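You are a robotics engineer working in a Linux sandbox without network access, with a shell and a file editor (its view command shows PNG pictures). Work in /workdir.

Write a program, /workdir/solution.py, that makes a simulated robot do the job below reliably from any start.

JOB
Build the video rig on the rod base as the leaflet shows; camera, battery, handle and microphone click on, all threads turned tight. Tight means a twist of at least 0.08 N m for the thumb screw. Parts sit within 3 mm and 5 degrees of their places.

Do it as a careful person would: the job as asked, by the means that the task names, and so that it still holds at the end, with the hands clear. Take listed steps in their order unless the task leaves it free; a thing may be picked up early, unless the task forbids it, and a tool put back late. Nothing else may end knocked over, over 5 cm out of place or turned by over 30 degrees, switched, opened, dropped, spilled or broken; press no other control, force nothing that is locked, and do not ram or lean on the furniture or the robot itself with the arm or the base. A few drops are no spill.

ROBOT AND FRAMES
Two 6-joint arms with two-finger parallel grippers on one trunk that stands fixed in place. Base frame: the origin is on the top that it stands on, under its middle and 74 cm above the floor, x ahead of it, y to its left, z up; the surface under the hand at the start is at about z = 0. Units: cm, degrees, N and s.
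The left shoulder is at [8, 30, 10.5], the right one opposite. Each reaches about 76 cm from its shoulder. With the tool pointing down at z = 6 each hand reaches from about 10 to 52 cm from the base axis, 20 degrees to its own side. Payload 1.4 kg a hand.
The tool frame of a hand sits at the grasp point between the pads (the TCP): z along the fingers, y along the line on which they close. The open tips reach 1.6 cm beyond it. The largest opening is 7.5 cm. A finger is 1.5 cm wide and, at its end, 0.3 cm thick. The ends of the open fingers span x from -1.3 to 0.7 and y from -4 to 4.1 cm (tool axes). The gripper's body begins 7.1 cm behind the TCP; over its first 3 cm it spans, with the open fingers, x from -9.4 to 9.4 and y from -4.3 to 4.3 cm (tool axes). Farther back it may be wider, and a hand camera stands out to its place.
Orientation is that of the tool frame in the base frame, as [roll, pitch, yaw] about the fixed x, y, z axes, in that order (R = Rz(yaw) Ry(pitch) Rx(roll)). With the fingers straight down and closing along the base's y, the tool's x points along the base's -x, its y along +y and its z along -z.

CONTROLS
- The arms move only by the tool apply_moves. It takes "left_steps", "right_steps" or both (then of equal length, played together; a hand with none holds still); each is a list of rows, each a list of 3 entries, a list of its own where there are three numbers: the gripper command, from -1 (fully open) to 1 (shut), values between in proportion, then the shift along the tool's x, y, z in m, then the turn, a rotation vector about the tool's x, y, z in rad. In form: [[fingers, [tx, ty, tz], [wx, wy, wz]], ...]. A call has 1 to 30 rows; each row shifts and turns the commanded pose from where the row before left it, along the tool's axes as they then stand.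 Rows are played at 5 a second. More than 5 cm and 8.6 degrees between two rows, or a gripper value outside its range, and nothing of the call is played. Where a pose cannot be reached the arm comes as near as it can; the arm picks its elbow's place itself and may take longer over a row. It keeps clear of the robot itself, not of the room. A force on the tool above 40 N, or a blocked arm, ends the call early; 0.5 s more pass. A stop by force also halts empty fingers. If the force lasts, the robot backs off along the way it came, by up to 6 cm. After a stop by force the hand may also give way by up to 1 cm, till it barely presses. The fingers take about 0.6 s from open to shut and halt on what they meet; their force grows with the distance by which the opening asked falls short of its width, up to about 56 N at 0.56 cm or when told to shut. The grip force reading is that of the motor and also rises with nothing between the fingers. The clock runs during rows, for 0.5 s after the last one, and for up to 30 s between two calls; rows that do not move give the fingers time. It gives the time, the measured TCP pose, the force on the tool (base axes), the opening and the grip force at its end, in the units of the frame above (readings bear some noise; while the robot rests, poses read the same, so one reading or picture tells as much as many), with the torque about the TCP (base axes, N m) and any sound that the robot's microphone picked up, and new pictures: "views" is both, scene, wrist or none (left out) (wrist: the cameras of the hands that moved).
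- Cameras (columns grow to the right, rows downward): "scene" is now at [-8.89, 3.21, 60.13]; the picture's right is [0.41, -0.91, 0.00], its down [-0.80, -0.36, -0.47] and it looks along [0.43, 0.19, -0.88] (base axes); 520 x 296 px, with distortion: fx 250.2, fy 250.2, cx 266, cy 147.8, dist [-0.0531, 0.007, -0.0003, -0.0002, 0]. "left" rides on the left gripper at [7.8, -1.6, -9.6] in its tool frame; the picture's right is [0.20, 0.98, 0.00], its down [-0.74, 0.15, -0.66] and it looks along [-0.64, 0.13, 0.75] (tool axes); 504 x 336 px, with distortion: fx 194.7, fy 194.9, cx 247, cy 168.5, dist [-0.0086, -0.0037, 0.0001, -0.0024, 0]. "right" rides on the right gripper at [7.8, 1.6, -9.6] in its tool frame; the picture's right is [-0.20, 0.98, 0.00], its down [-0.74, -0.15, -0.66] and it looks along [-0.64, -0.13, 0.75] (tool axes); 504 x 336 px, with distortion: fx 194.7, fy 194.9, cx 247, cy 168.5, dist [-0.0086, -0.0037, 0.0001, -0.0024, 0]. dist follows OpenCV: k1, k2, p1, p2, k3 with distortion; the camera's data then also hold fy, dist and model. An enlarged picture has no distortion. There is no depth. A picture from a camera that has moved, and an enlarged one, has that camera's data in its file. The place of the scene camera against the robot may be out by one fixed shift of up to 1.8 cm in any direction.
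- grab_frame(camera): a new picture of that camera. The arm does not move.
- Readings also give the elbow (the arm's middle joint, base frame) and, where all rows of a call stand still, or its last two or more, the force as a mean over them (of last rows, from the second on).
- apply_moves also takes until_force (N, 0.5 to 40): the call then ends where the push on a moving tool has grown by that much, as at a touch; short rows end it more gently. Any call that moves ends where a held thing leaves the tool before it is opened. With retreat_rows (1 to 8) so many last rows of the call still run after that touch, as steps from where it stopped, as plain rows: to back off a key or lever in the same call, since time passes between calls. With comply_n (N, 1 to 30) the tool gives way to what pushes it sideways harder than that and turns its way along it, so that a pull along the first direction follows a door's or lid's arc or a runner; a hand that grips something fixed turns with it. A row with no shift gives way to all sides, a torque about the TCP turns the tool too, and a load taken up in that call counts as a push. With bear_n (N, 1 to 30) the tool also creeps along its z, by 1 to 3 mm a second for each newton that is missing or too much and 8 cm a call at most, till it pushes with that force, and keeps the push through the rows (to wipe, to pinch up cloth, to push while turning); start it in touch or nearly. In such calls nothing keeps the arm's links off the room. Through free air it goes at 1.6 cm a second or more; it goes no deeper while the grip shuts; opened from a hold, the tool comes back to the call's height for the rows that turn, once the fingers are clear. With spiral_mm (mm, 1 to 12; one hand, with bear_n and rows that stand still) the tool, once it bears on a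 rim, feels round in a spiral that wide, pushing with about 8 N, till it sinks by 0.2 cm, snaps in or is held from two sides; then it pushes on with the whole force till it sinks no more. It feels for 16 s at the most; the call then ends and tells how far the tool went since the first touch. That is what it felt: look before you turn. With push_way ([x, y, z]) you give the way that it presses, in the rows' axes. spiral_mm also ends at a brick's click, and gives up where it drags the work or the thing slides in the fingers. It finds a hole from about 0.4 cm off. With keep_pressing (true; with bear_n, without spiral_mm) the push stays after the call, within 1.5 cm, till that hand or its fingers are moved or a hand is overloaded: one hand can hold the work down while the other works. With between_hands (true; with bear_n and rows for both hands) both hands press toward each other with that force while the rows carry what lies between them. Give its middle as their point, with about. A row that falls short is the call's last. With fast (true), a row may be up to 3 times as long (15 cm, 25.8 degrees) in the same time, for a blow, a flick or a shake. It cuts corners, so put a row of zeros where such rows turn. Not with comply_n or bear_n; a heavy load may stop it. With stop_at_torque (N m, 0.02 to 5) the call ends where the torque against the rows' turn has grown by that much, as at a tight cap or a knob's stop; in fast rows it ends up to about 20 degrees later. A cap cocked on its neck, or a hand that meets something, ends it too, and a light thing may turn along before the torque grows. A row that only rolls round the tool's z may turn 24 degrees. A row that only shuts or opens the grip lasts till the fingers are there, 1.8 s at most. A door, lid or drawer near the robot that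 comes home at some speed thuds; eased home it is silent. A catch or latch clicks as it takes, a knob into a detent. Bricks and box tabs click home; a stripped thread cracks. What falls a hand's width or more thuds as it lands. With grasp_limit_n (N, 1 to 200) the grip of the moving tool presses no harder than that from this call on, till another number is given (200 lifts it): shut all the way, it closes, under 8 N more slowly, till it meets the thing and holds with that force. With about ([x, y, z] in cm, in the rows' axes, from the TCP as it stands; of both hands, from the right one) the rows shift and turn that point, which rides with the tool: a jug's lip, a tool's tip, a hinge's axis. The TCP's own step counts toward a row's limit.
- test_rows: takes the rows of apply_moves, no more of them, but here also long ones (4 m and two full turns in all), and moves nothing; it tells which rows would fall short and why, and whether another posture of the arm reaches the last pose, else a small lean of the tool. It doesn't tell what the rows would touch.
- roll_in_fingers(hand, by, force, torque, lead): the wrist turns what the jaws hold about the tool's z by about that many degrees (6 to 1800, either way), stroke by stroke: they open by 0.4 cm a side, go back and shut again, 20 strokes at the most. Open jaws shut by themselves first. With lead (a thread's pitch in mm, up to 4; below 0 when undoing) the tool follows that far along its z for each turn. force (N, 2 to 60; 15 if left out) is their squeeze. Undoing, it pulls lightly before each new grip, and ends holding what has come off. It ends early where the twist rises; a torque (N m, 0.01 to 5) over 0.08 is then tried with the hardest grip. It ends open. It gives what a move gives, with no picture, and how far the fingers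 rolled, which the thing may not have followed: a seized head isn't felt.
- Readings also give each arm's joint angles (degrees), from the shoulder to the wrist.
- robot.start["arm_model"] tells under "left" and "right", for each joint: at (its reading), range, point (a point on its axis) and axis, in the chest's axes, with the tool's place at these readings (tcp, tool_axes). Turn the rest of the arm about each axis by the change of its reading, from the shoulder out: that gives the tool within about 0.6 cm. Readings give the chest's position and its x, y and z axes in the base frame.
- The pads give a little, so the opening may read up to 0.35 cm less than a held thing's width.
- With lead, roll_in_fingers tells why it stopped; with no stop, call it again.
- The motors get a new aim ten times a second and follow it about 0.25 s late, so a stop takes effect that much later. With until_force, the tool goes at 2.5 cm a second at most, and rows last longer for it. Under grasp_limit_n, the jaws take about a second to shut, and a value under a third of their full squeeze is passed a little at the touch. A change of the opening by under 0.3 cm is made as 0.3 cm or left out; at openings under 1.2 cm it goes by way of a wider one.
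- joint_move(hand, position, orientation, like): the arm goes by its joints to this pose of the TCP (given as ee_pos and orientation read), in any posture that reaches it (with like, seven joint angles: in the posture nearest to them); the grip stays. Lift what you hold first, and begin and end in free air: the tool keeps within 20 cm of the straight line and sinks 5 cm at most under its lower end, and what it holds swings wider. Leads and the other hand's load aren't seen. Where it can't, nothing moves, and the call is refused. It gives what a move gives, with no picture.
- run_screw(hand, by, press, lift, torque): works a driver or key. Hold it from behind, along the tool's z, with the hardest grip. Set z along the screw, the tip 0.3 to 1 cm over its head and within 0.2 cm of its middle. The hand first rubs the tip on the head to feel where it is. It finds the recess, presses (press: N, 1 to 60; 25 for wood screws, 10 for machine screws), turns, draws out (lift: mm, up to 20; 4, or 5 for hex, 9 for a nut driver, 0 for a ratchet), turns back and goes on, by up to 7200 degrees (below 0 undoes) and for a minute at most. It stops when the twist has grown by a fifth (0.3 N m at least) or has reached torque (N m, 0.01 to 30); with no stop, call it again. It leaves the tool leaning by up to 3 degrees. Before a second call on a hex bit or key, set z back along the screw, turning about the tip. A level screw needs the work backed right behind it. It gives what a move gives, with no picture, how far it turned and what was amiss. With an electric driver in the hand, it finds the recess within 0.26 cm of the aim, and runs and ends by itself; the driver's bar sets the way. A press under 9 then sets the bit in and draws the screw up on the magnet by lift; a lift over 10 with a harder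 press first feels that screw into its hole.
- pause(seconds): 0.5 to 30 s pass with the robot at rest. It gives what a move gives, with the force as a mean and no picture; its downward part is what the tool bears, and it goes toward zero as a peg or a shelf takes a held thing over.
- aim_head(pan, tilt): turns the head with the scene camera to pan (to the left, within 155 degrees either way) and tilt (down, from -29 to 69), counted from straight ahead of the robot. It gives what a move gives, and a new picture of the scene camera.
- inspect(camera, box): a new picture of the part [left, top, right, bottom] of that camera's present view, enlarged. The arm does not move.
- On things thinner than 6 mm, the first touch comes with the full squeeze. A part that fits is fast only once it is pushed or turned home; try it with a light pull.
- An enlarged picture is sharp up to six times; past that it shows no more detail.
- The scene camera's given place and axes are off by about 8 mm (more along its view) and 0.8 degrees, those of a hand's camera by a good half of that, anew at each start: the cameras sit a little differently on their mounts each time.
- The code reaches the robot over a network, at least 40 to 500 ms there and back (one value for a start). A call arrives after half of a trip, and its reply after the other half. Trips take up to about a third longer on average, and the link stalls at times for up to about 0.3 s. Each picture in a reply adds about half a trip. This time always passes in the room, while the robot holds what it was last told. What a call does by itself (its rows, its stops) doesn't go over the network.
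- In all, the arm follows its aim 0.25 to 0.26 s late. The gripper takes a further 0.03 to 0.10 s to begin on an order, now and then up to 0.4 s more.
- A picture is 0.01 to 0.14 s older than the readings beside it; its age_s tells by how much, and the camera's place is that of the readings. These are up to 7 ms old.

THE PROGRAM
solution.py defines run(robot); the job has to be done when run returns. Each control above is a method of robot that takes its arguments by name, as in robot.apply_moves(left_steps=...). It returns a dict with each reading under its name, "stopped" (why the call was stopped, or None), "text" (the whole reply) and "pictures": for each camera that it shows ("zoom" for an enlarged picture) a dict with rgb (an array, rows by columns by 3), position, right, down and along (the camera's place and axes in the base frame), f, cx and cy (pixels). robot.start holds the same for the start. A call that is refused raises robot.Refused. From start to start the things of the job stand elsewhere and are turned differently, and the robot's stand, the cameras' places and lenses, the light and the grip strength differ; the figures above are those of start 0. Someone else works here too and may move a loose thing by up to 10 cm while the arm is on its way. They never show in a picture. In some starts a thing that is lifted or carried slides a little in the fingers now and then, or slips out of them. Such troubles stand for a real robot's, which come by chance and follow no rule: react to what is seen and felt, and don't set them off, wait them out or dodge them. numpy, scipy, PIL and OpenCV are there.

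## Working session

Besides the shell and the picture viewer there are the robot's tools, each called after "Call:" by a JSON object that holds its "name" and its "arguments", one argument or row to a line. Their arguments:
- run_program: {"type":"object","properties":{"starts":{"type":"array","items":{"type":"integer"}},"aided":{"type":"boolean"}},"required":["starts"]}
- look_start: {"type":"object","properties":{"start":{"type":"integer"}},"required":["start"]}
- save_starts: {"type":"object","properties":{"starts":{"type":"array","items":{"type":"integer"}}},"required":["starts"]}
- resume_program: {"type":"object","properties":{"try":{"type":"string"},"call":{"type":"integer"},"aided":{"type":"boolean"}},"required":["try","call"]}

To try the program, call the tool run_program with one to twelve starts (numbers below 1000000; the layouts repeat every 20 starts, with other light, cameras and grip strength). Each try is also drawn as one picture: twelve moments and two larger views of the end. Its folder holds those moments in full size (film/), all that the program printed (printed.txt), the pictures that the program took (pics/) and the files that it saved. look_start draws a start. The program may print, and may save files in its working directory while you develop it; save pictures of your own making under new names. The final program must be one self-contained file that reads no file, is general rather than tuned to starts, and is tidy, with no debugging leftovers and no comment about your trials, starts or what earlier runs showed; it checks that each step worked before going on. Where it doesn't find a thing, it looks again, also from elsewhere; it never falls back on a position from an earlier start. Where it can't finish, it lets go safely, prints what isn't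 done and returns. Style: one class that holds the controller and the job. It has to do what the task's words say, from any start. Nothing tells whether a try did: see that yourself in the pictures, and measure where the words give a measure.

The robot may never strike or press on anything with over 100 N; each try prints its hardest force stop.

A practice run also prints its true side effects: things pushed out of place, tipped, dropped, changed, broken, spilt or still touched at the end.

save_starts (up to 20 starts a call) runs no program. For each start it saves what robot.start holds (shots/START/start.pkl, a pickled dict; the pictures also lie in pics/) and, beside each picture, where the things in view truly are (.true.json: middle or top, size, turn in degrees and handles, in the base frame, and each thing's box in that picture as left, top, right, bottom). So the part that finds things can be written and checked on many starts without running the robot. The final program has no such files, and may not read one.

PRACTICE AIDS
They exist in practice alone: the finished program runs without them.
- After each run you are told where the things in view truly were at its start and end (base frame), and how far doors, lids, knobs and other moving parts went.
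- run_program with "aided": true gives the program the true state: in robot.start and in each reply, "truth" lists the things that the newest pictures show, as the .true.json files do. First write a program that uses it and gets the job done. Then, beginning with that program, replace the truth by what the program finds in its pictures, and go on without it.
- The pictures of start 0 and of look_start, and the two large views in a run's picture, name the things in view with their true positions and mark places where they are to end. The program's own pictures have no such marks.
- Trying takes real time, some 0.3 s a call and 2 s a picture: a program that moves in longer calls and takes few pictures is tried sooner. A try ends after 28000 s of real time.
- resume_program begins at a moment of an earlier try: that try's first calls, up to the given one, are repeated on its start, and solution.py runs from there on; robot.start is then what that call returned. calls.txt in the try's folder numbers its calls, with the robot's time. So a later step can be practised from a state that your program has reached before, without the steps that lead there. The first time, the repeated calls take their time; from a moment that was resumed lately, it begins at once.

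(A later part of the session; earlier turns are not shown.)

```bash
cd /workdir; sed -n 318,368p src/a_geo.py; cat src/d_belief.py
```

```text
    change = profile[:, 2:] - profile[:, :-2]
    slope = np.linalg.norm(change, axis=2)
    contrast = np.linalg.norm(change / (profile[:, 2:] + profile[:, :-2] + 50), axis=2)[:, 1:-1]
    before, here, after = slope[:, :-2], slope[:, 1:-1], slope[:, 2:]
    peak = (here > before) & (here >= after)
    place = steps[2:-2] + np.where(peak, 0.5 * (after - before) / np.maximum(2 * here - before - after, 1e-6), 0)
    return place, peak * np.clip((contrast - 0.025) / 0.15, 0, 1)


def pixel_rates(view, pose, pieces):
    """How far each piece moves along its normal for a twist of the model in its own frame."""
    points = carry(pose, pieces.at)
    slant = np.sum(pieces.normal * points[:, :2], 1) / points[:, 2]
    rate = (np.c_[pieces.normal, -slant] * (view.f / points[:, 2:])) @ pose[:3, :3]
    return np.c_[rate, np.cross(pieces.at, rate)]


def coarse_search(view, pieces, pose, cov, rng):
    """The twist, drawn from the prior, that best lays the pieces on the picture's edges."""
    pieces = select(pieces, np.linspace(0, len(pieces.at) - 1, min(120, len(pieces.at))).astype(int))
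    maps = edge_maps(view)
    kind = np.round(np.arctan2(pieces.normal[:, 1], pieces.normal[:, 0]) * 8 / np.pi).astype(int) % 8
    values, vectors = np.linalg.eigh(cov)
    root = vectors * np.sqrt(values.clip(0))
    rates = pixel_rates(view, pose, pieces) @ root
    width = np.sqrt(np.mean(np.sum(rates ** 2, 1)))
    draws = np.vstack([np.zeros(6), 1.3 * rng.standard_normal((1500, 6))])
    for scale in (0.35, 0.22, 0.13, 0.08, 0.05):
        pixels = project(view, carry(pose @ from_twist(draws @ root.T), pieces.at))
        column, row = np.moveaxis(np.clip(pixels + 0.5, 0, view.size - 1).astype(int), -1, 0)
        blur = max(1.5, scale * width)
        score = np.mean(1 / (1 + (maps[kind, row, column] / blur) ** 2), 1) - 0.004 * np.sum(draws ** 2, 1)
        best = draws[np.argsort(-score)[:25]]
        draws = np.vstack([best, np.repeat(best, 24, 0) + 1.3 * scale * rng.standard_normal((600, 6))])
    return root @ best[0]


def track(view, model, pose, cov, rng, blocked=None):
    """Fit a model to a picture from a prior pose in the camera's frame.

    Gives the pose, the picture's information about it, and the share of edges that were found.
    """
    pieces = pieces_in_view(view, model, pose, blocked)
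    if len(pieces.at) < 12:
        return None
    rates = pixel_rates(view, pose, pieces)
    width = np.sqrt(np.mean(np.sum(rates @ cov * rates, 1)))
    twist = coarse_search(view, pieces, pose, cov, rng) if width > 2.5 else np.zeros(6)
    prior = np.linalg.inv(cov + 1e-10 * np.eye(6))
    for blurs in ((np.clip(0.25 * width, 3, 6), 3, 2.2), (2.2, 1.5, 1.1), (1.1, 0.8, 0.8)):
        now = pose @ from_twist(twist)


# ---------------------------------------------------------------- the controller

class RigBuilder:
    """Keeps one joint estimate of the arms, cameras and parts, and builds the rig with it."""

    def __init__(self, robot):
        self.robot = robot
        self.rng = np.random.default_rng(0)
        self.kinds = kinds_of_parts()
        self.stand, self.keep_out = stand_shape(), keep_out_shape()
        self.bench, self.furniture = bench_shapes(base_solids() + holder_solids())
        self.building_room = shape([box(both(7), (-12, 27), (0, 20), "white")], 5)
        self.slots, self.parents, self.values, self.cov = {}, {}, {}, np.zeros((0, 0))
        self.parts, self.placed, self.mishaps, self.board, self.motors = {}, {}, {}, {}, {}
        self.lenses = dict(robot.start["pictures"])
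        self.lag = {hand: np.zeros(6) for hand in HANDS}
        self.grip = {hand: -1.0 for hand in HANDS}
        self.entered, self.fastened, self.doing = {}, set(), (None, None)
        self.margin, self.headroom = 4.0, 0.0
        self.note(robot.start)
        self.add("stand", "bench", np.eye(4), spread([2, 2, 0.3], [0.8, 0.8, 2]))
        self.add("base", "bench", np.eye(4), np.zeros((6, 6)))
        for hand in HANDS:
            mount = inverse(self.tool_reading(hand)) @ make_view(self.lenses[hand]).given
            self.add(hand + " arm", "stand", np.zeros(6), np.radians(1.6) ** 2 * np.eye(6))
            self.add(hand, hand + " arm", np.eye(4), GIVE)
            self.add(hand + " camera", hand, mount, spread([0.3, 0.3, 0.7], 0.5))

    # ------------------------------------------------------------ the estimate

    def add(self, name, parent, value, cov):
        """Enter a pose on its parent, or an arm's joint offsets, in the estimate."""
        if name not in self.slots:
            self.slots[name] = slice(len(self.cov), len(self.cov) + 6)
            self.cov = np.pad(self.cov, (0, 6))
        slot = self.slots[name]
        self.cov[slot] = self.cov[:, slot] = 0
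        self.cov[slot, slot] = cov
        self.parents[name], self.values[name] = parent, value

    def locate(self, name):
        """A pose in the world, and the rates at which the estimate's errors twist it."""
        if name == "bench":
            return np.eye(4), np.zeros((6, len(self.cov)))
        pose, rates = self.locate(self.parents[name])
        step, own = self.values[name], np.eye(6)
        if step.ndim == 1:
            hand = name.split()[0]
            points, axes, step = skeleton(hand, self.joints(hand))
            own = np.vstack([(np.cross(axes, step[:3, 3] - points) @ step[:3, :3]).T, (axes @ step[:3, :3]).T])
        rates = adjoint(inverse(step)) @ rates
        rates[:, self.slots[name]] += own
        return pose @ step, rates

    def pose(self, name):
        return self.locate(name)[0]

    def relation(self, name, base):
        """One pose as seen from another, with its rates."""
        (pose, rates), (origin, origin_rates) = self.locate(name), self.locate(base)
        seen = inverse(origin) @ pose
        return seen, rates - adjoint(inverse(seen)) @ origin_rates

    def attach(self, name, parent):
        """From now on the part rides on another parent."""
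        change = np.eye(len(self.cov))
        self.values[name], change[self.slots[name]] = self.relation(name, parent)
        self.cov = change @ self.cov @ change.T
        self.parents[name] = parent

    def doubt(self, name, shift, degrees):
        """Allow for a part having moved by about so much."""
        slot = self.slots[name]
        self.cov[slot, slot] += looseness(self.parts[name], self.pose(name), shift, degrees)

    def absorb(self, rates, info, pull):
        """Take in a measurement of a twist, given in information form."""
        cross = self.cov @ rates.T
        gain = cross @ np.linalg.inv(np.eye(6) + info @ rates @ cross)
        change = gain @ pull
        self.cov -= gain @ info @ cross.T
        self.cov = (self.cov + self.cov.T) / 2
        for name, slot in self.slots.items():
            value = self.values[name]
            self.values[name] = value + change[slot] if value.ndim == 1 else value @ from_twist(change[slot])

    def ground(self, name):
        """Take in that a loose part neither floats nor sinks into what it lies on."""
        solids = self.model(name).solids
        points = np.vstack([part.points for part in solids])
        rounding = np.concatenate([np.full(len(part.points), part.rounding) for part in solids])
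        for highest in (0.4, -0.02, -0.02, -0.02):
            pose, rates = self.locate(name)
            at = carry(pose, points)
            room = at[:, 2] - rounding - floor_height(at, -0.4)
            propped = min(gaps(model, carry(inverse(place), at), rounding, 0.3).min() for model, place in self.obstacles([name]))
            if room.min() > highest or room.min() < -0.6 or propped < min(room.min(), 0.3):
                break
            rise = np.r_[pose[2, :3], np.cross(points[room.argmin()], pose[2, :3])]
            self.absorb(rates, np.outer(rise, rise) / 0.03 ** 2, -rise * room.min() / 0.03 ** 2)

    def note(self, reply):
        """Take in the readings of a reply."""
        self.reply = reply
        if "snap" in str(reply.get("heard")):
            self.fastened.add(self.doing[0])
        for hand in HANDS:
            angles = np.radians(reply[hand + "_joint angles"])[[0, 1, 3, 4, 5, 6]] - [0, 0, 0, 0, np.pi / 2, 0]
            angles[[0, 4, 5]] *= -SIDE[hand]
            motors = (angles + solve_arm(hand, self.tool_reading(hand))) / 2
            if hand in self.slots:
                kept, slot = np.exp(-np.linalg.norm(motors - self.motors[hand]) / 0.5), self.slots[hand]
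                self.values[hand] = from_twist(kept * to_twist(self.values[hand]))
                self.cov[slot] *= kept
                self.cov[:, slot] *= kept
                self.cov[slot, slot] += (1 - kept ** 2) * GIVE
            self.motors[hand] = motors
        return reply

    def tool_reading(self, hand):
        axes = Rotation.from_euler("xyz", self.reply[hand + "_orientation"], degrees=True).as_matrix()
        return frame(self.reply[hand + "_ee_pos"], axes)

    def opening(self, hand):
        return self.reply[hand + "_grip_width"]

    def joints(self, hand):
        """The true angles of an arm's joints."""
        play = BACKLASH * np.clip(2 * self.lag[hand] / FRICTION_LAG, -1, 1)
        return self.motors[hand] + self.values[hand + " arm"] + sag(hand, self.motors[hand]) - play

    def joints_for(self, hand, tools, lean=0.0):
        """Joint angles for poses of the tool, which may lean outward by some degrees to reach them."""
        tools = inverse(self.values["stand"]) @ tools @ inverse(self.values[hand])
        joints, used = solve_arm(hand, tools), 0
        for _ in range(5 * (lean > 0)):
            used = np.clip(used + 0.3 * (joints[..., 3] - UPPER[3] + 0.02), 0, np.radians(lean))
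            plane = turn(2, joints[..., 0])
            axes = plane @ turn(1, -used) @ np.swapaxes(plane, -1, -2) @ tools[..., :3, :3]
            joints = solve_arm(hand, frame(tools[..., :3, 3], axes))
        return joints

    def model(self, name):
        if name in HANDS:
            return fingers_shape(self.opening(name))
        return self.bench if name == "bench" else self.parts[name].model

    def held(self, hand):
        return next((name for name in self.parts if self.parents[name] == hand), None)

    def loose(self):
        return [name for name in PARTS if name in self.parts and self.parents[name] not in HANDS and name not in self.entered]

    def surface_height(self, spots):
        """The height of the table, the board or the rod base under spots."""
        on_base = carry(inverse(self.pose("base")), np.c_[spots[:, :2], np.zeros(len(spots))])
        return np.where((np.abs(on_base[:, :2]) < (4.6, 9)).all(1), 4.8, floor_height(spots))

    def free_base(self):
        """From now on, allow for the rod base shifting on the board."""
        self.bench, self.furniture = bench_shapes(holder_solids())
        self.parts["base"] = SimpleNamespace(model=shape(base_solids()), axis=None, faintest=0.3)

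    # ------------------------------------------------------------ seeing

    def take(self, camera, points=None, zoom=6.0):
        """A picture of a camera, enlarged around points of the world if there are any."""
        if points is None:
            picture = self.robot.grab_frame(camera=camera)["pictures"][camera]
        else:
            lens = self.lenses[camera]
            size = np.array(np.shape(lens["rgb"])[1::-1])
            seen = carry(inverse(self.pose(camera + " camera")), points)
            rays = (seen[:, :2] / np.maximum(seen[:, 2:], 1)).clip(-1.5, 1.5)
            square = np.sum(rays ** 2, 1, keepdims=True)
            bent = rays * (1 + lens["dist"][0] * square + lens["dist"][1] * square ** 2)
            pixels = (lens["f"] * bent + [lens["cx"], lens["cy"]]).clip(0, size)
            half = size / 2 * np.clip(np.max(1.15 * np.ptp(pixels, axis=0) / size), 1 / zoom, 0.98)
            middle = np.clip((pixels.min(0) + pixels.max(0)) / 2, half + 1, size - half - 1)
            edges = [int(round(edge)) for edge in np.r_[middle - half, middle + half]]
            picture = self.robot.inspect(camera=camera, box=edges)["pictures"]["zoom"]
        view = make_view(picture)
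        view.camera, view.board = camera, self.board.get(camera)
        return view

    def balls(self, hand):
        """The balls of an arm and its hand in the world, as they stand now."""
        arm, arm_radii, _ = arm_balls(hand, self.joints(hand))
        middles, radii = hand_balls(hand, self.opening(hand))
        return np.vstack([carry(self.values["stand"], arm), carry(self.pose(hand), middles)]), np.r_[arm_radii, radii]

    def screen(self, camera, name):
        """A test for which points, in a camera's frame, lie behind the arms or behind other things."""
        eye = self.pose(camera + " camera")
        middles, radii = (np.concatenate(column) for column in zip(*map(self.balls, HANDS)))
        middles = carry(inverse(eye), middles)
        reach = np.linalg.norm(middles, axis=1)
        radii = radii + 0.05 + 0.004 * reach
        ahead = (reach > 6) & (name not in HANDS)
        middles, radii, reach = middles[ahead], radii[ahead], reach[ahead]
        others = [(self.model(other), inverse(self.pose(other)) @ eye) for other in ["bench", *self.parts] if other != name]

        def blocked(points):
            rays, distance = unit(points), np.linalg.norm(points, axis=1)
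            along = rays @ middles.T
            inside = radii ** 2 - reach ** 2 + along ** 2
            out = np.any((inside > 0) & (along > 0) & (along - np.sqrt(inside.clip(0)) < distance[:, None]), 1)
            for model, into in others:
                out |= hidden(model, into[:3, 3], carry(into, points - 0.25 * rays), None, 0.05)
            return out
        return blocked

    def match(self, view, name, least=0.6, tries=1, looser=0.0):
        """The best fit of a known thing to a picture, if it shows well enough."""
        seen, rates = self.relation(name, view.camera + " camera")
        model, blocked = self.model(name), self.screen(view.camera, name)
        cov = rates @ self.cov @ rates.T + about_middle(model, seen, 0.05, 0.3) + looser
        fits = [track(view, model, seen, cov, self.rng, blocked) for _ in range(tries)]
        fit = max((fit for fit in fits if fit), key=lambda fit: fit.support - fit.surprise, default=None)
        if fit is None or fit.count < 20 or fit.share < least or fit.surprise > 30:
            return None
        if name in self.parts and colour_match(view, model, fit.pose, blocked) < self.parts[name].faintest * least:
            return None
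        return fit

    def observe(self, view, name, least=0.6, tries=1, slips=()):
        """Take in where a picture shows a known thing, which may have slipped by some cm and degrees."""
        fit, looser = self.match(view, name, least, tries), 0.0
        for shift, degrees in slips:
            more = looseness(self.parts[name], self.pose(name), shift, degrees)
            other = self.match(view, name, 0.78, tries, more)
            if other and (fit is None or other.share > fit.share and other.support > fit.support + 15 + 0.05 * abs(fit.support)):
                fit, looser = other, more
        if fit is not None:
            if slips:
                self.cov[self.slots[name], self.slots[name]] += looser
            seen, rates = self.relation(name, view.camera + " camera")
            soften = np.linalg.inv(np.eye(6) + fit.info @ about_middle(self.model(name), seen, 0.02, 0.1))
            self.absorb(rates, soften @ fit.info, soften @ (fit.info @ fit.twist + fit.pull))
        return fit

    def observe_bench(self, view, slips=()):
        """Take in where a picture shows the board and the rod base."""
        self.observe(view, "bench")
        if "base" in self.parts:
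            self.doubt("base", (0.02, 0.02, 0.005), (0.02, 0.02, 0.1))
            self.observe(view, "base", slips=slips)

    def shows(self, camera, name):
        """The share of a part's near side that a camera can see."""
        seen, model = self.relation(name, camera + " camera")[0], self.model(name)
        points = carry(seen, facing(model, inverse(seen)[:3, 3]).at)
        view = SimpleNamespace(f=self.lenses[camera]["f"], size=np.array(np.shape(self.lenses[camera]["rgb"])[1::-1]))
        view.centre = view.size / 2
        return float(np.mean(in_picture(view, project(view, points)) & ~self.screen(camera, name)(points)))

    def outline_of(self, name, grow=0.0):
        points = carry(self.pose(name), self.model(name).points)
        return np.vstack([points + grow * way for way in (X, -X, Y, -Y)])

    def learn_board(self, view):
        """Take the board's colour in this camera as the reference for all other colours."""
        points = carry(inverse(self.pose(view.camera + " camera")), corners(np.arange(-9, 20), np.arange(-34, 48), 0.85))
        points = points[in_picture(view, project(view, points))]
        column, row = project(view, points[~self.screen(view.camera, None)(points)]).astype(int).T
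        view.board = self.board[view.camera] = np.median(view.image[row, column], 0)

    # ------------------------------------------------------------ finding things

    def aim_head(self, pan, tilt):
        before = self.lenses["scene"]
        self.lenses["scene"] = self.note(self.robot.aim_head(pan=pan, tilt=tilt))["pictures"]["scene"]
        view = make_view(self.lenses["scene"])
        error = inverse(make_view(before).given) @ self.values["scene camera"] if "scene camera" in self.slots else np.eye(4)
        self.add("scene camera", "stand", view.given @ error, spread(1.3, 0.9))
        view.camera = "scene"
        return view

    def tiles(self):
        """Two enlarged scene pictures that cover the work area."""
        return [self.take("scene", corners((-12, 22), both(19, y), 2), 2.0) for y in (-15, 29)]

    def find_bench(self):
        spots = corners(np.arange(14, 48, 0.6), np.arange(-48, 48, 0.6), 0)
        for pan, tilt in ((0, 55), (-20, 52), (20, 52)):
            view = self.aim_head(pan, tilt)
            pixels = project(view, carry(inverse(view.given), spots))
            column, row = pixels[in_picture(view, pixels)].astype(int).T
            colours = view.image[row, column]
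            warmth = np.log((colours[:, 1] + 20) / (colours[:, 2] + 20))
            view.board = np.median(colours[warmth > np.percentile(warmth, 60)], 0)
            fits = [track(view, self.bench, inverse(view.given) @ pose, spread(1.3, [1, 1, 2]), self.rng)
                    for _, pose in 2 * guesses(view, view.given, self.bench, 0, [-Z], spots[:, :2], lambda at: 0 * at[:, 0], 2)]
            fit = max((fit for fit in fits if fit), key=lambda fit: fit.support, default=None)
            if fit is None or fit.share < 0.45:
                continue
            found = view.given @ fit.pose
            self.values["stand"] = inverse(frame(found[:3, 3] * [1, 1, 0], turn(2, np.arctan2(found[1, 0], found[0, 0]))))
            self.values["scene camera"] = inverse(fit.pose @ self.values["stand"])
            views = self.tiles()
            if all([self.observe(tile, "bench", 0.45, 2) for tile in views]):
                self.learn_board(view)
                return
        raise RuntimeError("the rod base was not found")

    def mask_known(self, view):
        """Rule out the colours of what has been found already, where it lies in the picture."""
        view.colours = None
        maps, back = colour_maps(view), inverse(self.pose(view.camera + " camera"))
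        for hand in HANDS:
            middles, radii = self.balls(hand)
            for middle, radius in zip(carry(back, middles), radii):
                if middle[2] > 6:
                    for colour in LOOK_ALIKES[1]:
                        cv2.circle(maps[COLOURS.index(colour)], tuple(project(view, middle).astype(int).tolist()),
                                   int(view.f * radius / middle[2]), 0.1, -1)
        for model, pose in [(self.stand, self.values["stand"])] + self.obstacles()[2:]:
            seen = back @ pose
            for part in model.solids:
                points = carry(seen, part.points + part.rounding * np.sign(part.points - part.middle))
                if points[:, 2].min() > 2:
                    rim = cv2.convexHull(np.round(project(view, points)).astype(np.int32))
                    for colour in next(group for group in LOOK_ALIKES if part.colour in group):
                        cv2.fillConvexPoly(maps[COLOURS.index(colour)], rim, 0.1)

    def clashes(self, kind, pose):
        """Whether a part at this pose would lie inside something else."""
        points = carry(pose, kind.hull)
        return any(np.mean(gaps(model, carry(inverse(at), points), np.zeros(len(points)), 0.1) < -0.3) > 0.25
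                   for model, at in self.obstacles() if model is not self.keep_out or kind is not self.kinds["screw"])

    def identify(self, view, name, near, reach):
        """Look for a part within reach of a point of the world, and enter it if it is clearly there."""
        kind, eye = self.kinds[PARTS[name]], self.pose(view.camera + " camera")
        self.mask_known(view)
        steps = np.arange(-reach, reach + 0.1, 0.3)
        poses = [pose for _, pose in guesses(view, eye, kind.model, kind.key, kind.rests + kind.falls,
                                             corners(steps, steps, 0)[:, :2] + near[:2], self.surface_height, 10)
                 if not self.clashes(kind, pose)]
        poses = [(pose, RESTING, 1.0) for pose in poses]
        poses += [(seat, SEATED, 1.2) for seat in SEATS.get(PARTS[name], []) if np.linalg.norm(seat[:2, 3] - near[:2]) < reach + 2]
        blocked, best = self.screen(view.camera, name), (0, None, None)
        for pose, play, bonus in poses:
            fit = track(view, kind.model, inverse(eye) @ pose, looseness(kind, pose, *play), self.rng, blocked)
            if fit is not None and fit.count > 25 and fit.share > 0.74:
                colour = colour_match(view, kind.model, fit.pose, blocked)
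                if colour > kind.faintest and bonus * fit.support * colour ** 2 > best[0]:
                    best = bonus * fit.support * colour ** 2, eye @ fit.pose, play
        if best[1] is None:
            return False
        self.add(name, "bench", best[1], looseness(kind, best[1], *best[2]))
        self.parts[name] = kind
        self.observe(view, name)
        if best[2] is RESTING:
            self.ground(name)
        return True

    def search(self, views, names):
        """Look for parts all over some pictures, and check each likely place in an enlarged one."""
        spots = corners(np.arange(-26, 28, 0.4), np.arange(-48, 60, 0.4), 0)[:, :2]
        for name in names:
            kind, likely = self.kinds[PARTS[name]], []
            for view in views:
                view.board = self.board[view.camera]
                self.mask_known(view)
                eye, blocked = self.pose(view.camera + " camera"), self.screen(view.camera, name)
                likely += [(score, pose, view.camera) for score, pose in
                           guesses(view, eye, kind.model, kind.key, kind.rests + kind.falls, spots, self.surface_height, 6)
                           if not self.clashes(kind, pose)]
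                likely += [(0.9 * colour_match(view, kind.model, inverse(eye) @ seat, blocked) ** 2, seat, view.camera)
                           for seat in SEATS.get(PARTS[name], [])]
            tried = []
            for score, pose, camera in sorted(likely, key=lambda entry: -entry[0]):
                near = carry(pose, kind.model.solids[kind.key].middle[None])[0]
                if score < 0.1 or len(tried) == 5 or any(np.linalg.norm(near - other) < 2 for other in tried):
                    continue
                tried.append(near)
                zoom = self.take(camera, carry(pose, 1.3 * (kind.model.points - kind.model.middle) + kind.model.middle),
                                 6.0 if camera == "scene" else 3.0)
                if self.identify(zoom, name, near, min(3.0, 0.6 * kind.model.radius + 0.3)):
                    break

    def missing(self):
        return [name for name in PARTS if name not in self.parts]

    def forget(self, name):
        del self.parts[name]
        self.entered.pop(name, None)
```

```bash
cd /workdir; cat src/e_move.py src/f_plan.py
```

```text
    # ------------------------------------------------------------ moving

    def obstacles(self, skip=()):
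        fixed = [(self.stand, self.values["stand"]), (self.keep_out, np.eye(4)), (self.furniture, np.eye(4))]
        return fixed + [(kind.model, self.pose(name)) for name, kind in self.parts.items() if name not in skip]

    def room(self, hand, joints, opening, skip=(), load=None, cap=1.0, other_arm=True):
        """The least room around an arm, its hand and the points of its load, for each posture."""
        arm, arm_radii, tools = arm_balls(hand, joints)
        arm, tools = carry(self.values["stand"], arm), self.values["stand"] @ tools @ self.values[hand]
        middles, radii = hand_balls(hand, opening)
        points, radii = carry(tools, middles), radii + 0.12 * np.minimum(radii, 3)
        if load is not None:
            points, radii = np.concatenate([points, carry(tools, load)], 1), np.r_[radii, np.zeros(len(load))]
        coarse = (radii > 1) | (np.arange(len(radii)) % 8 == 0)
        between = np.linalg.norm(points[:, coarse, None] - arm[:, None, :10], axis=3)
        least = (between - radii[coarse, None] - arm_radii[:10]).min((1, 2))
        points = np.concatenate([points, arm[:, 3:]], 1)
        radii = np.broadcast_to(np.r_[radii, arm_radii[3:] + 0.3], points.shape[:2])
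        room = np.minimum(points[..., 2] - radii - floor_height(points) - self.headroom, cap)
        if other_arm:
            others, other_radii = self.balls(HANDS[hand == "left"])
            near = cdist(points.reshape(-1, 3), others[other_radii > 3]).min(1).reshape(room.shape) < 20
            room[near] = np.minimum(room[near], (cdist(points[near], others) - other_radii).min(1) - radii[near])
        for model, pose in self.obstacles([*skip, self.held(hand)] if other_arm else skip):
            near = np.sum((points - carry(pose, model.middle[None])[0]) ** 2, 2) < (model.radius + radii + cap) ** 2
            room[near] = np.minimum(room[near], gaps(model, carry(inverse(pose), points[near]), radii[near], cap))
        return np.minimum(room.min(1), least)

    def load(self, hand):
        name = self.held(hand)
        return None if name is None else carry(self.values[name], self.parts[name].hull)

    def route(self, hand, goal):
        """Postures that lead to a goal clear of everything; away from both ends the room has to widen."""
        ends, load = np.array([self.joints(hand), goal]), self.load(hand)
        end_tools = skeleton(hand, ends)[2]
        lifted = np.vstack([solve_arm(hand, shifted(end_tools @ frame(-back * Z), up * Z))
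                            for back, up in ((0, 3), (2.5, 0), (5, 0), (9, 0), (0, 7), (4, 4), (0, 12))]).clip(LOWER, UPPER)

        def room(joints):
            return self.room(hand, joints, self.opening(hand), (), load, self.margin + 0.1)
        allowed = np.minimum(0.7 * room(ends), room(ends) - 0.05)
        for widening, count, scatter in ((0.12, 250, 0.2), (0.05, 400, 0.35), (0.02, 600, 0.5)):
            def free(joints):
                distance, angle = apart(skeleton(hand, joints)[2][:, None], end_tools)
                return room(joints) >= np.minimum((allowed + widening * (distance + angle / 8)).min(1), self.margin)
            blend, height = self.rng.uniform(-0.15, 1.15, (count, 1)).clip(0, 1), self.rng.uniform(0, 1.2, (count, 1))
            nodes = ends[0] + blend * (ends[1] - ends[0])
            nodes = np.vstack([nodes + height * (raised(nodes) - nodes), np.repeat(lifted, count // 50, 0)])
            nodes = np.vstack([lifted, raised(ends), nodes + scatter * self.rng.standard_normal(nodes.shape)]).clip(LOWER, UPPER)
            path = shortest_way(np.vstack([ends, nodes[free(nodes) & (leeway(nodes) > -6)]]), free)
            if path is not None:
                return path
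        raise RuntimeError(f"no clear way for the {hand} arm")

    def rows(self, hand, path, lags):
        """Rows that aim the motors by some lags beyond true postures, and the motors' last aim."""
        motors = path - self.values[hand + " arm"]
        aims = motors - sag(hand, motors) + lags + BACKLASH * np.clip(2 * lags / FRICTION_LAG, -1, 1)
        tools = skeleton(hand, np.vstack([self.motors[hand] + self.lag[hand], aims]))[2]
        steps = to_twist(inverse(tools[:-1]) @ tools[1:])
        return [[self.grip[hand], (step[:3] / 100).tolist(), step[3:].tolist()] for step in steps], aims[-1]

    def play(self, hand, rows, aim, **options):
        """Play rows and keep track of how far the motors trail their aim; tells whether a twist ended them."""
        stopped = self.note(self.robot.apply_moves(**{hand + "_steps": rows}, **options))["stopped"]
        self.lag[hand] = np.zeros(6) if stopped else aim - self.motors[hand]
        if stopped and "torque grew" not in stopped:
            raise RuntimeError(f"the {hand} arm was stopped: {stopped}")
        return bool(stopped)

    def drive(self, hand, path):
        """Go through postures in free air, where each joint that runs trails by its friction."""
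        for piece in np.array_split(path, -(-len(path) // 30)):
            before, anchor, lags = self.motors[hand], self.joints(hand), [self.lag[hand].clip(-FRICTION_LAG, FRICTION_LAG)]
            for joints in piece:
                moving = np.abs(joints - anchor) > np.radians(0.03)
                lags.append(np.where(moving, np.sign(joints - anchor) * FRICTION_LAG, lags[-1]))
                anchor = np.where(moving, joints, anchor)
            self.play(hand, *self.rows(hand, piece, np.array(lags[1:])))
            ran = np.abs(self.motors[hand] - before) > np.radians(0.15)
            self.lag[hand] = np.where(ran, lags[-1], self.lag[hand].clip(-1.5 * FRICTION_LAG, 1.5 * FRICTION_LAG))

    def shake(self, hand, path, strength=2.5, fading=9):
        """Go through postures with a tremble that frees the joints of friction and fades at the end."""
        points, axes, tool = skeleton(hand, path[-1])
        signs = np.array(list(itertools.product((1, -1), repeat=6))) * FRICTION_LAG
        pattern = signs[np.linalg.norm(signs @ np.cross(axes, tool[:3, 3] + 2 * tool[:3, 2] - points), axis=1)[:32].argmin()]
        path = np.vstack([path] + fading * [path[-1]])
        left = np.arange(len(path))[::-1]
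        lags = strength * np.outer(np.minimum(left / fading, 1) * (-1) ** left, pattern)
        for piece in np.array_split(np.arange(len(path)), -(-len(path) // 30)):
            self.play(hand, *self.rows(hand, path[piece], lags[piece]))

    def glide(self, hand, postures):
        """Go through postures by the joints, easing in and out of each leg."""
        path = []
        for a, b in zip(postures, postures[1:]):
            tools = skeleton(hand, np.linspace(a, b, 21))[2]
            distance, angle = apart(tools[:-1], tools[1:])
            shares = np.linspace(0, 1, int(20 * 1.5 * max(distance.max() / 4, angle.max() / 7)) + 3)[1:, None]
            path += list(a + (3 * shares ** 2 - 2 * shares ** 3) * (b - a))
        self.drive(hand, np.array(path))

    def travel(self, hand, joints):
        """Go to a posture through free air, with the other arm out of the way."""
        if self.held(HANDS[hand == "left"]) is None:
            self.park(HANDS[hand == "left"])
        self.glide(hand, self.route(hand, joints))

    def park(self, hand):
        if np.abs(self.joints(hand) - parked(hand)).max() > 0.2:
            self.glide(hand, self.route(hand, parked(hand)))

    def line(self, hand, tool, step, lean=0.0):
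        """Postures along the straight way to a pose of the tool."""
        now = self.pose(hand)
        distance, angle = apart(now, tool)
        shares = np.sin(np.linspace(0, np.pi / 2, int(1.5 * max(distance, angle / 4) / step) + 3)[1:, None])
        path = self.joints_for(hand, now @ from_twist(shares * to_twist(inverse(now) @ tool)), lean)
        if leeway(path).min() < -4:
            raise RuntimeError(f"out of the {hand} arm's reach")
        return path

    def slide(self, hand, tool, step=0.8, lean=0.0):
        self.drive(hand, self.line(hand, tool, step, lean))

    def within_reach(self, hand, tool, lean):
        return self.values["stand"] @ skeleton(hand, self.joints_for(hand, tool, lean))[2] @ self.values[hand]

    def settle(self, hand, tool, tolerance, points=np.zeros((1, 3)), loose=np.zeros(3)):
        """Shake the arm in free air till these points of the tool are in place, less exactly along one way."""
        if max(np.divide(apart(self.pose(hand), tool), (1.5, 3))) > 1:
            self.slide(hand, tool)
        for _ in range(3):
            self.shake(hand, self.joints_for(hand, tool[None]))
            self.lag[hand] = np.zeros(6)
            errors = carry(self.pose(hand), points) - carry(tool, points)
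            if np.linalg.norm(errors - 0.7 * np.outer(errors @ loose, loose), axis=1).max() < tolerance:
                break

    def set_fingers(self, hand, opening, **options):
        self.grip[hand] = float(np.clip(1 - 2 * opening / WIDEST, -1, 1))
        self.play(hand, [[self.grip[hand], [0, 0, 0], [0, 0, 0]]], self.motors[hand] + self.lag[hand], **options)

    def peer(self, hand, point, reach, toward=None, avoid=()):
        """Bring a hand's camera to look at a point from about this far, and give the posture."""
        yaw, lean, side = np.radians(corners(np.arange(-180, 180, 15), np.arange(-45, 61, 15), (-25, 0, 25))).T
        tools = frame(axes=turn(2, yaw) @ turn(1, np.pi - lean) @ turn(0, side))
        mount = self.values[hand + " camera"]
        gaze = unit(mount[:3, 2] - 0.3 * mount[:3, 1])
        tools[:, :3, 3] = point - tools[:, :3, :3] @ (mount[:3, 3] + reach * gaze)
        joints = self.joints_for(hand, tools)
        tools, joints = tools[leeway(joints) > 3], joints[leeway(joints) > 3]
        costs = 4 * np.linalg.norm(tools[:, :3, :3] @ gaze - (-Z if toward is None else unit(toward)), axis=1)
        costs += 0.3 * np.linalg.norm(joints - self.joints(hand), axis=1)
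        for other in avoid:
            costs += 6 * np.exp(-np.linalg.norm(joints - other, axis=1))
        costs[self.room(hand, joints, self.opening(hand), (), self.load(hand), 5.0) < self.margin + 0.5] = np.inf
        if not np.isfinite(costs).any():
            return None
        self.travel(hand, joints[costs.argmin()])
        return joints[costs.argmin()]

    def calibrate(self, hand):
        """Learn the arm's errors from looks at the rod base in different postures."""
        used, seen = [], 0
        for point, reach in (((2, 6, 3), 32), ((0, 0, 3), 27), ((6, 8, 2), 26), ((0, -3, 3), 25), ((0, 5, 3), 24),
                             ((3, 3, 3), 30), ((5, 0, 3), 28), ((0, 0, 3), 34)):
            joints = self.peer(hand, np.array(point) + 3 * SIDE[hand] * Y, reach, None, used)
            if joints is None:
                continue
            used.append(joints)
            view = self.take(hand)
            if self.observe(view, "bench", 0.55, 1 if seen else 4):
                seen += 1
                self.observe(view, hand, 0.6, 2)
                self.learn_board(view)
                if seen == 5:
                    return
        if seen < 2:
            raise RuntimeError(f"the {hand} hand's camera did not find the rod base")

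    # ------------------------------------------------------------ planning

    def price(self, kind, place, grasps):
        """What each hand, spin and grasp costs at a place, going by the arms' reach and the room over the table."""
        tools = place.pose @ kind.spins[:, None] @ grasps.poses
        place.reach, place.room = np.full((2, 2) + tools.shape[:2], np.inf)
        place.checked = False
        for side, hand in enumerate(HANDS):
            spins, which = np.nonzero(tools[..., 2, 2] < place.steepness)
            left = np.full(len(spins), np.inf)
            for back, way, lean in ((0, 0, place.lean), (APPROACH, 0, 2 * place.lean), (0, 1, 2 * place.lean)):
                at = shifted(tools[spins, which] @ frame(-back * Z), way * place.way)
                left = np.minimum(left, leeway(self.joints_for(hand, at, lean)))
                spins, which, left = spins[left > 0], which[left > 0], left[left > 0]
            short = -leeway(self.joints_for(hand, tools[spins, which])).clip(max=0)
            middles, radii = hand_balls(hand, kind.opening(grasps.widths[which]))
            points = carry(tools[spins, which], middles)
            place.room[side, spins, which] = np.min(points[..., 2] - radii - floor_height(points), 1, initial=0.5)
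            place.reach[side, spins, which] = 3 / (left + 3) + 0.5 * (1 + tools[spins, which, 2, 2]) + 0.15 * short + place.cost

    def check_room(self, name, place, grasps, skip):
        """Measure how close the arm comes to all other things at a place."""
        place.checked = True
        for side, hand in enumerate(HANDS):
            spins, which = np.nonzero(np.isfinite(place_costs(place)[side]))
            for first in range(0, len(spins), 60):
                some = spins[first:first + 60], which[first:first + 60]
                tools, widths = place.pose @ self.parts[name].spins[some[0]] @ grasps.poses[some[1]], grasps.widths[some[1]]
                poses = [tools @ frame(-back * APPROACH * Z) for back in (0, 0.4, 1)]
                poses += [shifted(tools, share * place.way) for share in (0.5, 1)]
                openings = np.concatenate(3 * [self.parts[name].opening(widths)] + 2 * [widths])
                room = self.room(hand, self.joints_for(hand, np.vstack(poses), 2 * place.lean), openings, [name, *skip], None, 0.5, False)
                place.room[side][some] = room.reshape(5, -1).min(0)

    def crowding(self, kind, pose, obstacles, cap):
        """The room between a part at a pose and each obstacle, up to a cap."""
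        points = carry(pose, kind.hull)
        return np.array([gaps(model, carry(inverse(at), points), np.zeros(len(points)), cap).min()
                         if np.linalg.norm(carry(at, model.middle[None]) - points[0]) < model.radius + 2 * kind.model.radius + cap
                         else cap for model, at in obstacles])

    def free_places(self, name, final=False):
        """Places on the board and the table, away from the rig, where a part could be set down."""
        kind, obstacles = self.parts[name], self.obstacles([name]) + [(self.building_room, self.pose("base"))]
        spots = corners(np.arange(-17, 19, 1.5), np.arange(-33, 47, 1.5), 0)
        radius = min(kind.model.radius, 4.5)
        spots = spots[floor_height(spots, 0.6 * radius + 1) == floor_height(spots, -0.6 * radius - 1)]
        room = np.min([gaps(model, carry(inverse(pose), spots + 1.5 * Z), np.zeros(len(spots)), 12) for model, pose in obstacles], 0)
        if final:
            room[np.linalg.norm(spots - self.pose(name)[:3, 3], axis=1) < 8] = 0
        places = []
        while room.max() > radius + 1 and len(places) < 300:
            spot = spots[room.argmax()]
            room[np.linalg.norm(spots - spot, axis=1) < 8] = 0
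            for down, yaw in itertools.product(kind.rests, np.radians(np.arange(0, 360, 30))):
                axes = turn(2, yaw) @ Rotation.align_vectors([-Z], [down])[0].as_matrix()
                position = (spot - axes @ kind.model.middle) * [1, 1, 0] + (floor_height(spot) - lowest(kind.model, axes)) * Z
                points = carry(frame(position, axes), kind.hull)
                low = points[points[:, 2] < floor_height(spot) + 1.1]
                level = all((floor_height(low, rim) == floor_height(spot)).all() for rim in (0.7, -0.7))
                if level and self.crowding(kind, frame(position, axes), obstacles, 1.5).min() >= 1.5:
                    places.append(make_place(frame(position, axes), final=final, cost=kind.unsteady * (down @ Z < -0.9)))
        return places

    def seats(self, name):
        """The part's holders that are free."""
        return [make_place(seat, Z, SEAT_DEPTHS[PARTS[name]]) for seat in SEATS.get(PARTS[name], [])
                if self.crowding(self.parts[name], seat, self.obstacles([name])[3:], 0.5).min(initial=1) >= 0.5]

    def plan(self, name, goals, skip=()):
        """The cheapest moves that bring a part to one of its goals, with a new grasp on the way where needed."""
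        kind, holder = self.parts[name], self.parents[name]
        grasps = SimpleNamespace(poses=kind.grasps, widths=kind.widths, costs=kind.costs + self.mishaps.get(name, 0), pairs={})
        if holder in HANDS:
            grasps.poses = np.vstack([kind.grasps, inverse(self.values[name])[None]])
            grasps.widths, grasps.costs = np.r_[kind.widths, self.opening(holder)], np.r_[grasps.costs, 9]
        start = make_place(self.pose(name), Z, 2.0, lean=8)
        self.price(kind, start, grasps)
        if holder in HANDS:
            start.reach[:], start.room[:], start.checked = np.inf, 0.5, True
            start.reach[HANDS.index(holder), 0, -1] = -9
        places, best = [start], None
        for more in (lambda: goals + self.seats(name), lambda: self.free_places(name)):
            for place in more():
                self.price(kind, place, grasps)
                places.append(place)
            best = self.cheapest(name, places, grasps, skip)
            if best and best[-1].total < REGRASP * (min(len(best), 2) + 2) or np.isinf(place_costs(start)).all():
                break
        return best

    def cheapest(self, name, places, grasps, skip):
        """The best chain of moves from the first place to a final one; room is checked only where it leads.

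        The graph's nodes are the places and then the holds: each grasp in the left hand, then in the right.
        """
        spins, count, size = self.parts[name].spins, len(places), len(grasps.poses)
        final = np.flatnonzero([place.final for place in places])
        costs = np.array([place_costs(place).min(1).ravel() for place in places])
        taking = np.tile(grasps.costs, 2) + REGRASP
        while len(final):
            at, hold = np.nonzero(np.isfinite(costs))
            back = at > 0
            graph = csr_matrix((np.r_[costs[at, hold] + taking[hold], costs[at, hold][back]],
                                (np.r_[at, count + hold[back]], np.r_[count + hold, at[back]])), (count + 2 * size,) * 2)
            so_far, before = dijkstra(graph, indices=0, return_predecessors=True)
            to_go, after, _ = dijkstra(graph.T, indices=final, return_predecessors=True, min_only=True)
            passing = self.best_handover(name, grasps, so_far[count:], (to_go[count:] + taking), to_go[0])
            if passing is None and np.isinf(to_go[0]):
                break
            chain = [0] if passing is None else [count + passing.giving, count + passing.taking]
            while before[chain[0]] >= 0:
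                chain.insert(0, before[chain[0]])
            while after[chain[-1]] >= 0:
                chain.append(after[chain[-1]])
            unchecked = [node for node in chain if node < count and not places[node].checked]
            for node in unchecked:
                self.check_room(name, places[node], grasps, skip)
                costs[node] = place_costs(places[node]).min(1).ravel()
            if unchecked:
                continue
            moves = []
            for origin, hold, end in zip(chain, chain[1:], chain[2:]):
                if hold >= count:
                    side, which = divmod(hold - count, size)
                    spin = [spins[place_costs(places[node])[side, :, which].argmin()] if node < count else passing.spin
                            for node in (origin, end)]
                    moves.append(SimpleNamespace(hand=HANDS[side], which=which, grasp=spin[0] @ grasps.poses[which],
                                                 width=grasps.widths[which], to=places[end] if end < count else None,
                                                 turn=spin[1] @ inverse(spin[0]), total=passing.total if passing else to_go[0]))
            return moves
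        return None

    def best_handover(self, name, grasps, so_far, to_go, bound):
        """The cheapest way to pass a part from hand to hand, if it beats a bound."""
        spins, size = self.parts[name].spins, len(grasps.poses)
        spins = spins[::max(1, len(spins) // 8)]
        offers = []
        for side in (0, 1):
            gives, takes = (first * size + np.argsort(costs[first * size:][:size])[:120]
                            for first, costs in ((side, so_far), (1 - side, to_go)))
            give, take, spin = (grid.ravel() for grid in np.meshgrid(gives, takes, np.arange(len(spins))))
            facing_each_other = np.einsum("ni,nij,nj->n", grasps.poses[give % size, :3, 2], spins[spin, :3, :3],
                                          grasps.poses[take % size, :3, 2])
            least = so_far[give] + to_go[take] + HANDOVER + 1.5 * (facing_each_other + 0.5).clip(0)
            offers.append(np.c_[least, give, take, spin][(facing_each_other < 0.5) & (least < bound)])
        offers, best = np.vstack(offers), None
        for least, *key in offers[np.argsort(offers[:, 0])[:6000]]:
            if least > bound - 0.3:
                break
            give, take, spin = key = tuple(map(int, key))
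            giver, a, b = HANDS[give // size], grasps.poses[give % size], spins[spin] @ grasps.poses[take % size]
            if key not in grasps.pairs:
                grasps.pairs[key] = [room_between(giver, a, b, self.parts[name].opening(grasps.widths[[give % size, take % size]])), None]
            room = grasps.pairs[key][0]
            total = least + 0.5 / min(room, 0.8) - 0.625 if room > 0.15 else np.inf
            if total < bound and grasps.pairs[key][1] is None:
                grasps.pairs[key][1] = self.meeting(name, giver, a, b) is not None
            if total < bound and grasps.pairs[key][1]:
                bound, best = total, SimpleNamespace(giving=give, taking=take, spin=spins[spin], total=total)
        return best

    def meeting(self, name, giver, giving, taking):
        """The giver's posture in which the other hand best comes at a part, given both grasps."""
        kind, hands = self.parts[name], (giver, HANDS[giver == "left"])
        rng = np.random.default_rng(0)
        axes = Rotation.random(8000, rng).as_matrix()
        middles = carry(self.values["stand"], rng.uniform((17, -18, 12), (45, 18, 32), (len(axes), 3)))
        poses = frame(middles - axes @ kind.model.middle, axes)
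        left, backs = np.full(len(poses), np.inf), frame(-np.outer((0, APPROACH, 2.2 * APPROACH), Z))
        for back, (hand, grasp) in itertools.product(backs, zip(hands, (giving, taking))):
            left = np.minimum(left, leeway(self.joints_for(hand, poses @ grasp @ back)))
            poses, left = poses[left > 3], left[left > 3]
        costs = 20 / (left + 5) + 0.04 * carry(poses, kind.model.middle[None])[:, 0, 2]
        costs += sum(2 * (np.abs(self.joints_for(hand, poses @ grasp)[:, 0]) - 0.9).clip(0) for hand, grasp in zip(hands, (giving, taking)))
        for pose in poses[np.argsort(costs)[:25]]:
            joints = [self.joints_for(hand, pose @ grasp @ backs) for hand, grasp in zip(hands, (giving, taking))]
            if room_between_arms(hands, joints) > 2 and all(
                    self.room(hand, at, WIDEST, [name], carry(inverse(grasp), kind.hull), 2.0, False).min() >= 2
                    for hand, at, grasp in zip(hands, joints, (giving, taking))):
                return joints[0][0]
        return None

    def in_the_way(self, name, goal):
        """The loose parts that a part would run into on its way to a goal."""
        others = [other for other in self.loose() if other != name]
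        room = [self.crowding(self.parts[name], shifted(goal.pose, share * goal.way),
                              [(self.model(other), self.pose(other)) for other in others], 1.0) for share in (0, 0.5, 1.1)]
        return [other for other, least in zip(others, np.min(room, 0)) if least < 0.6]

    def neighbours(self, name, goal):
        """The loose parts that are near a part or its goal, the nearest first."""
        others = [other for other in self.loose() if other != name]
        room = np.min([self.crowding(self.parts[name], pose, [(self.model(other), self.pose(other)) for other in others], 10)
                       for pose in (self.pose(name), goal.pose, shifted(goal.pose, goal.way))], 0)
        return [others[index] for index in np.argsort(room) if room[index] < 10]
```

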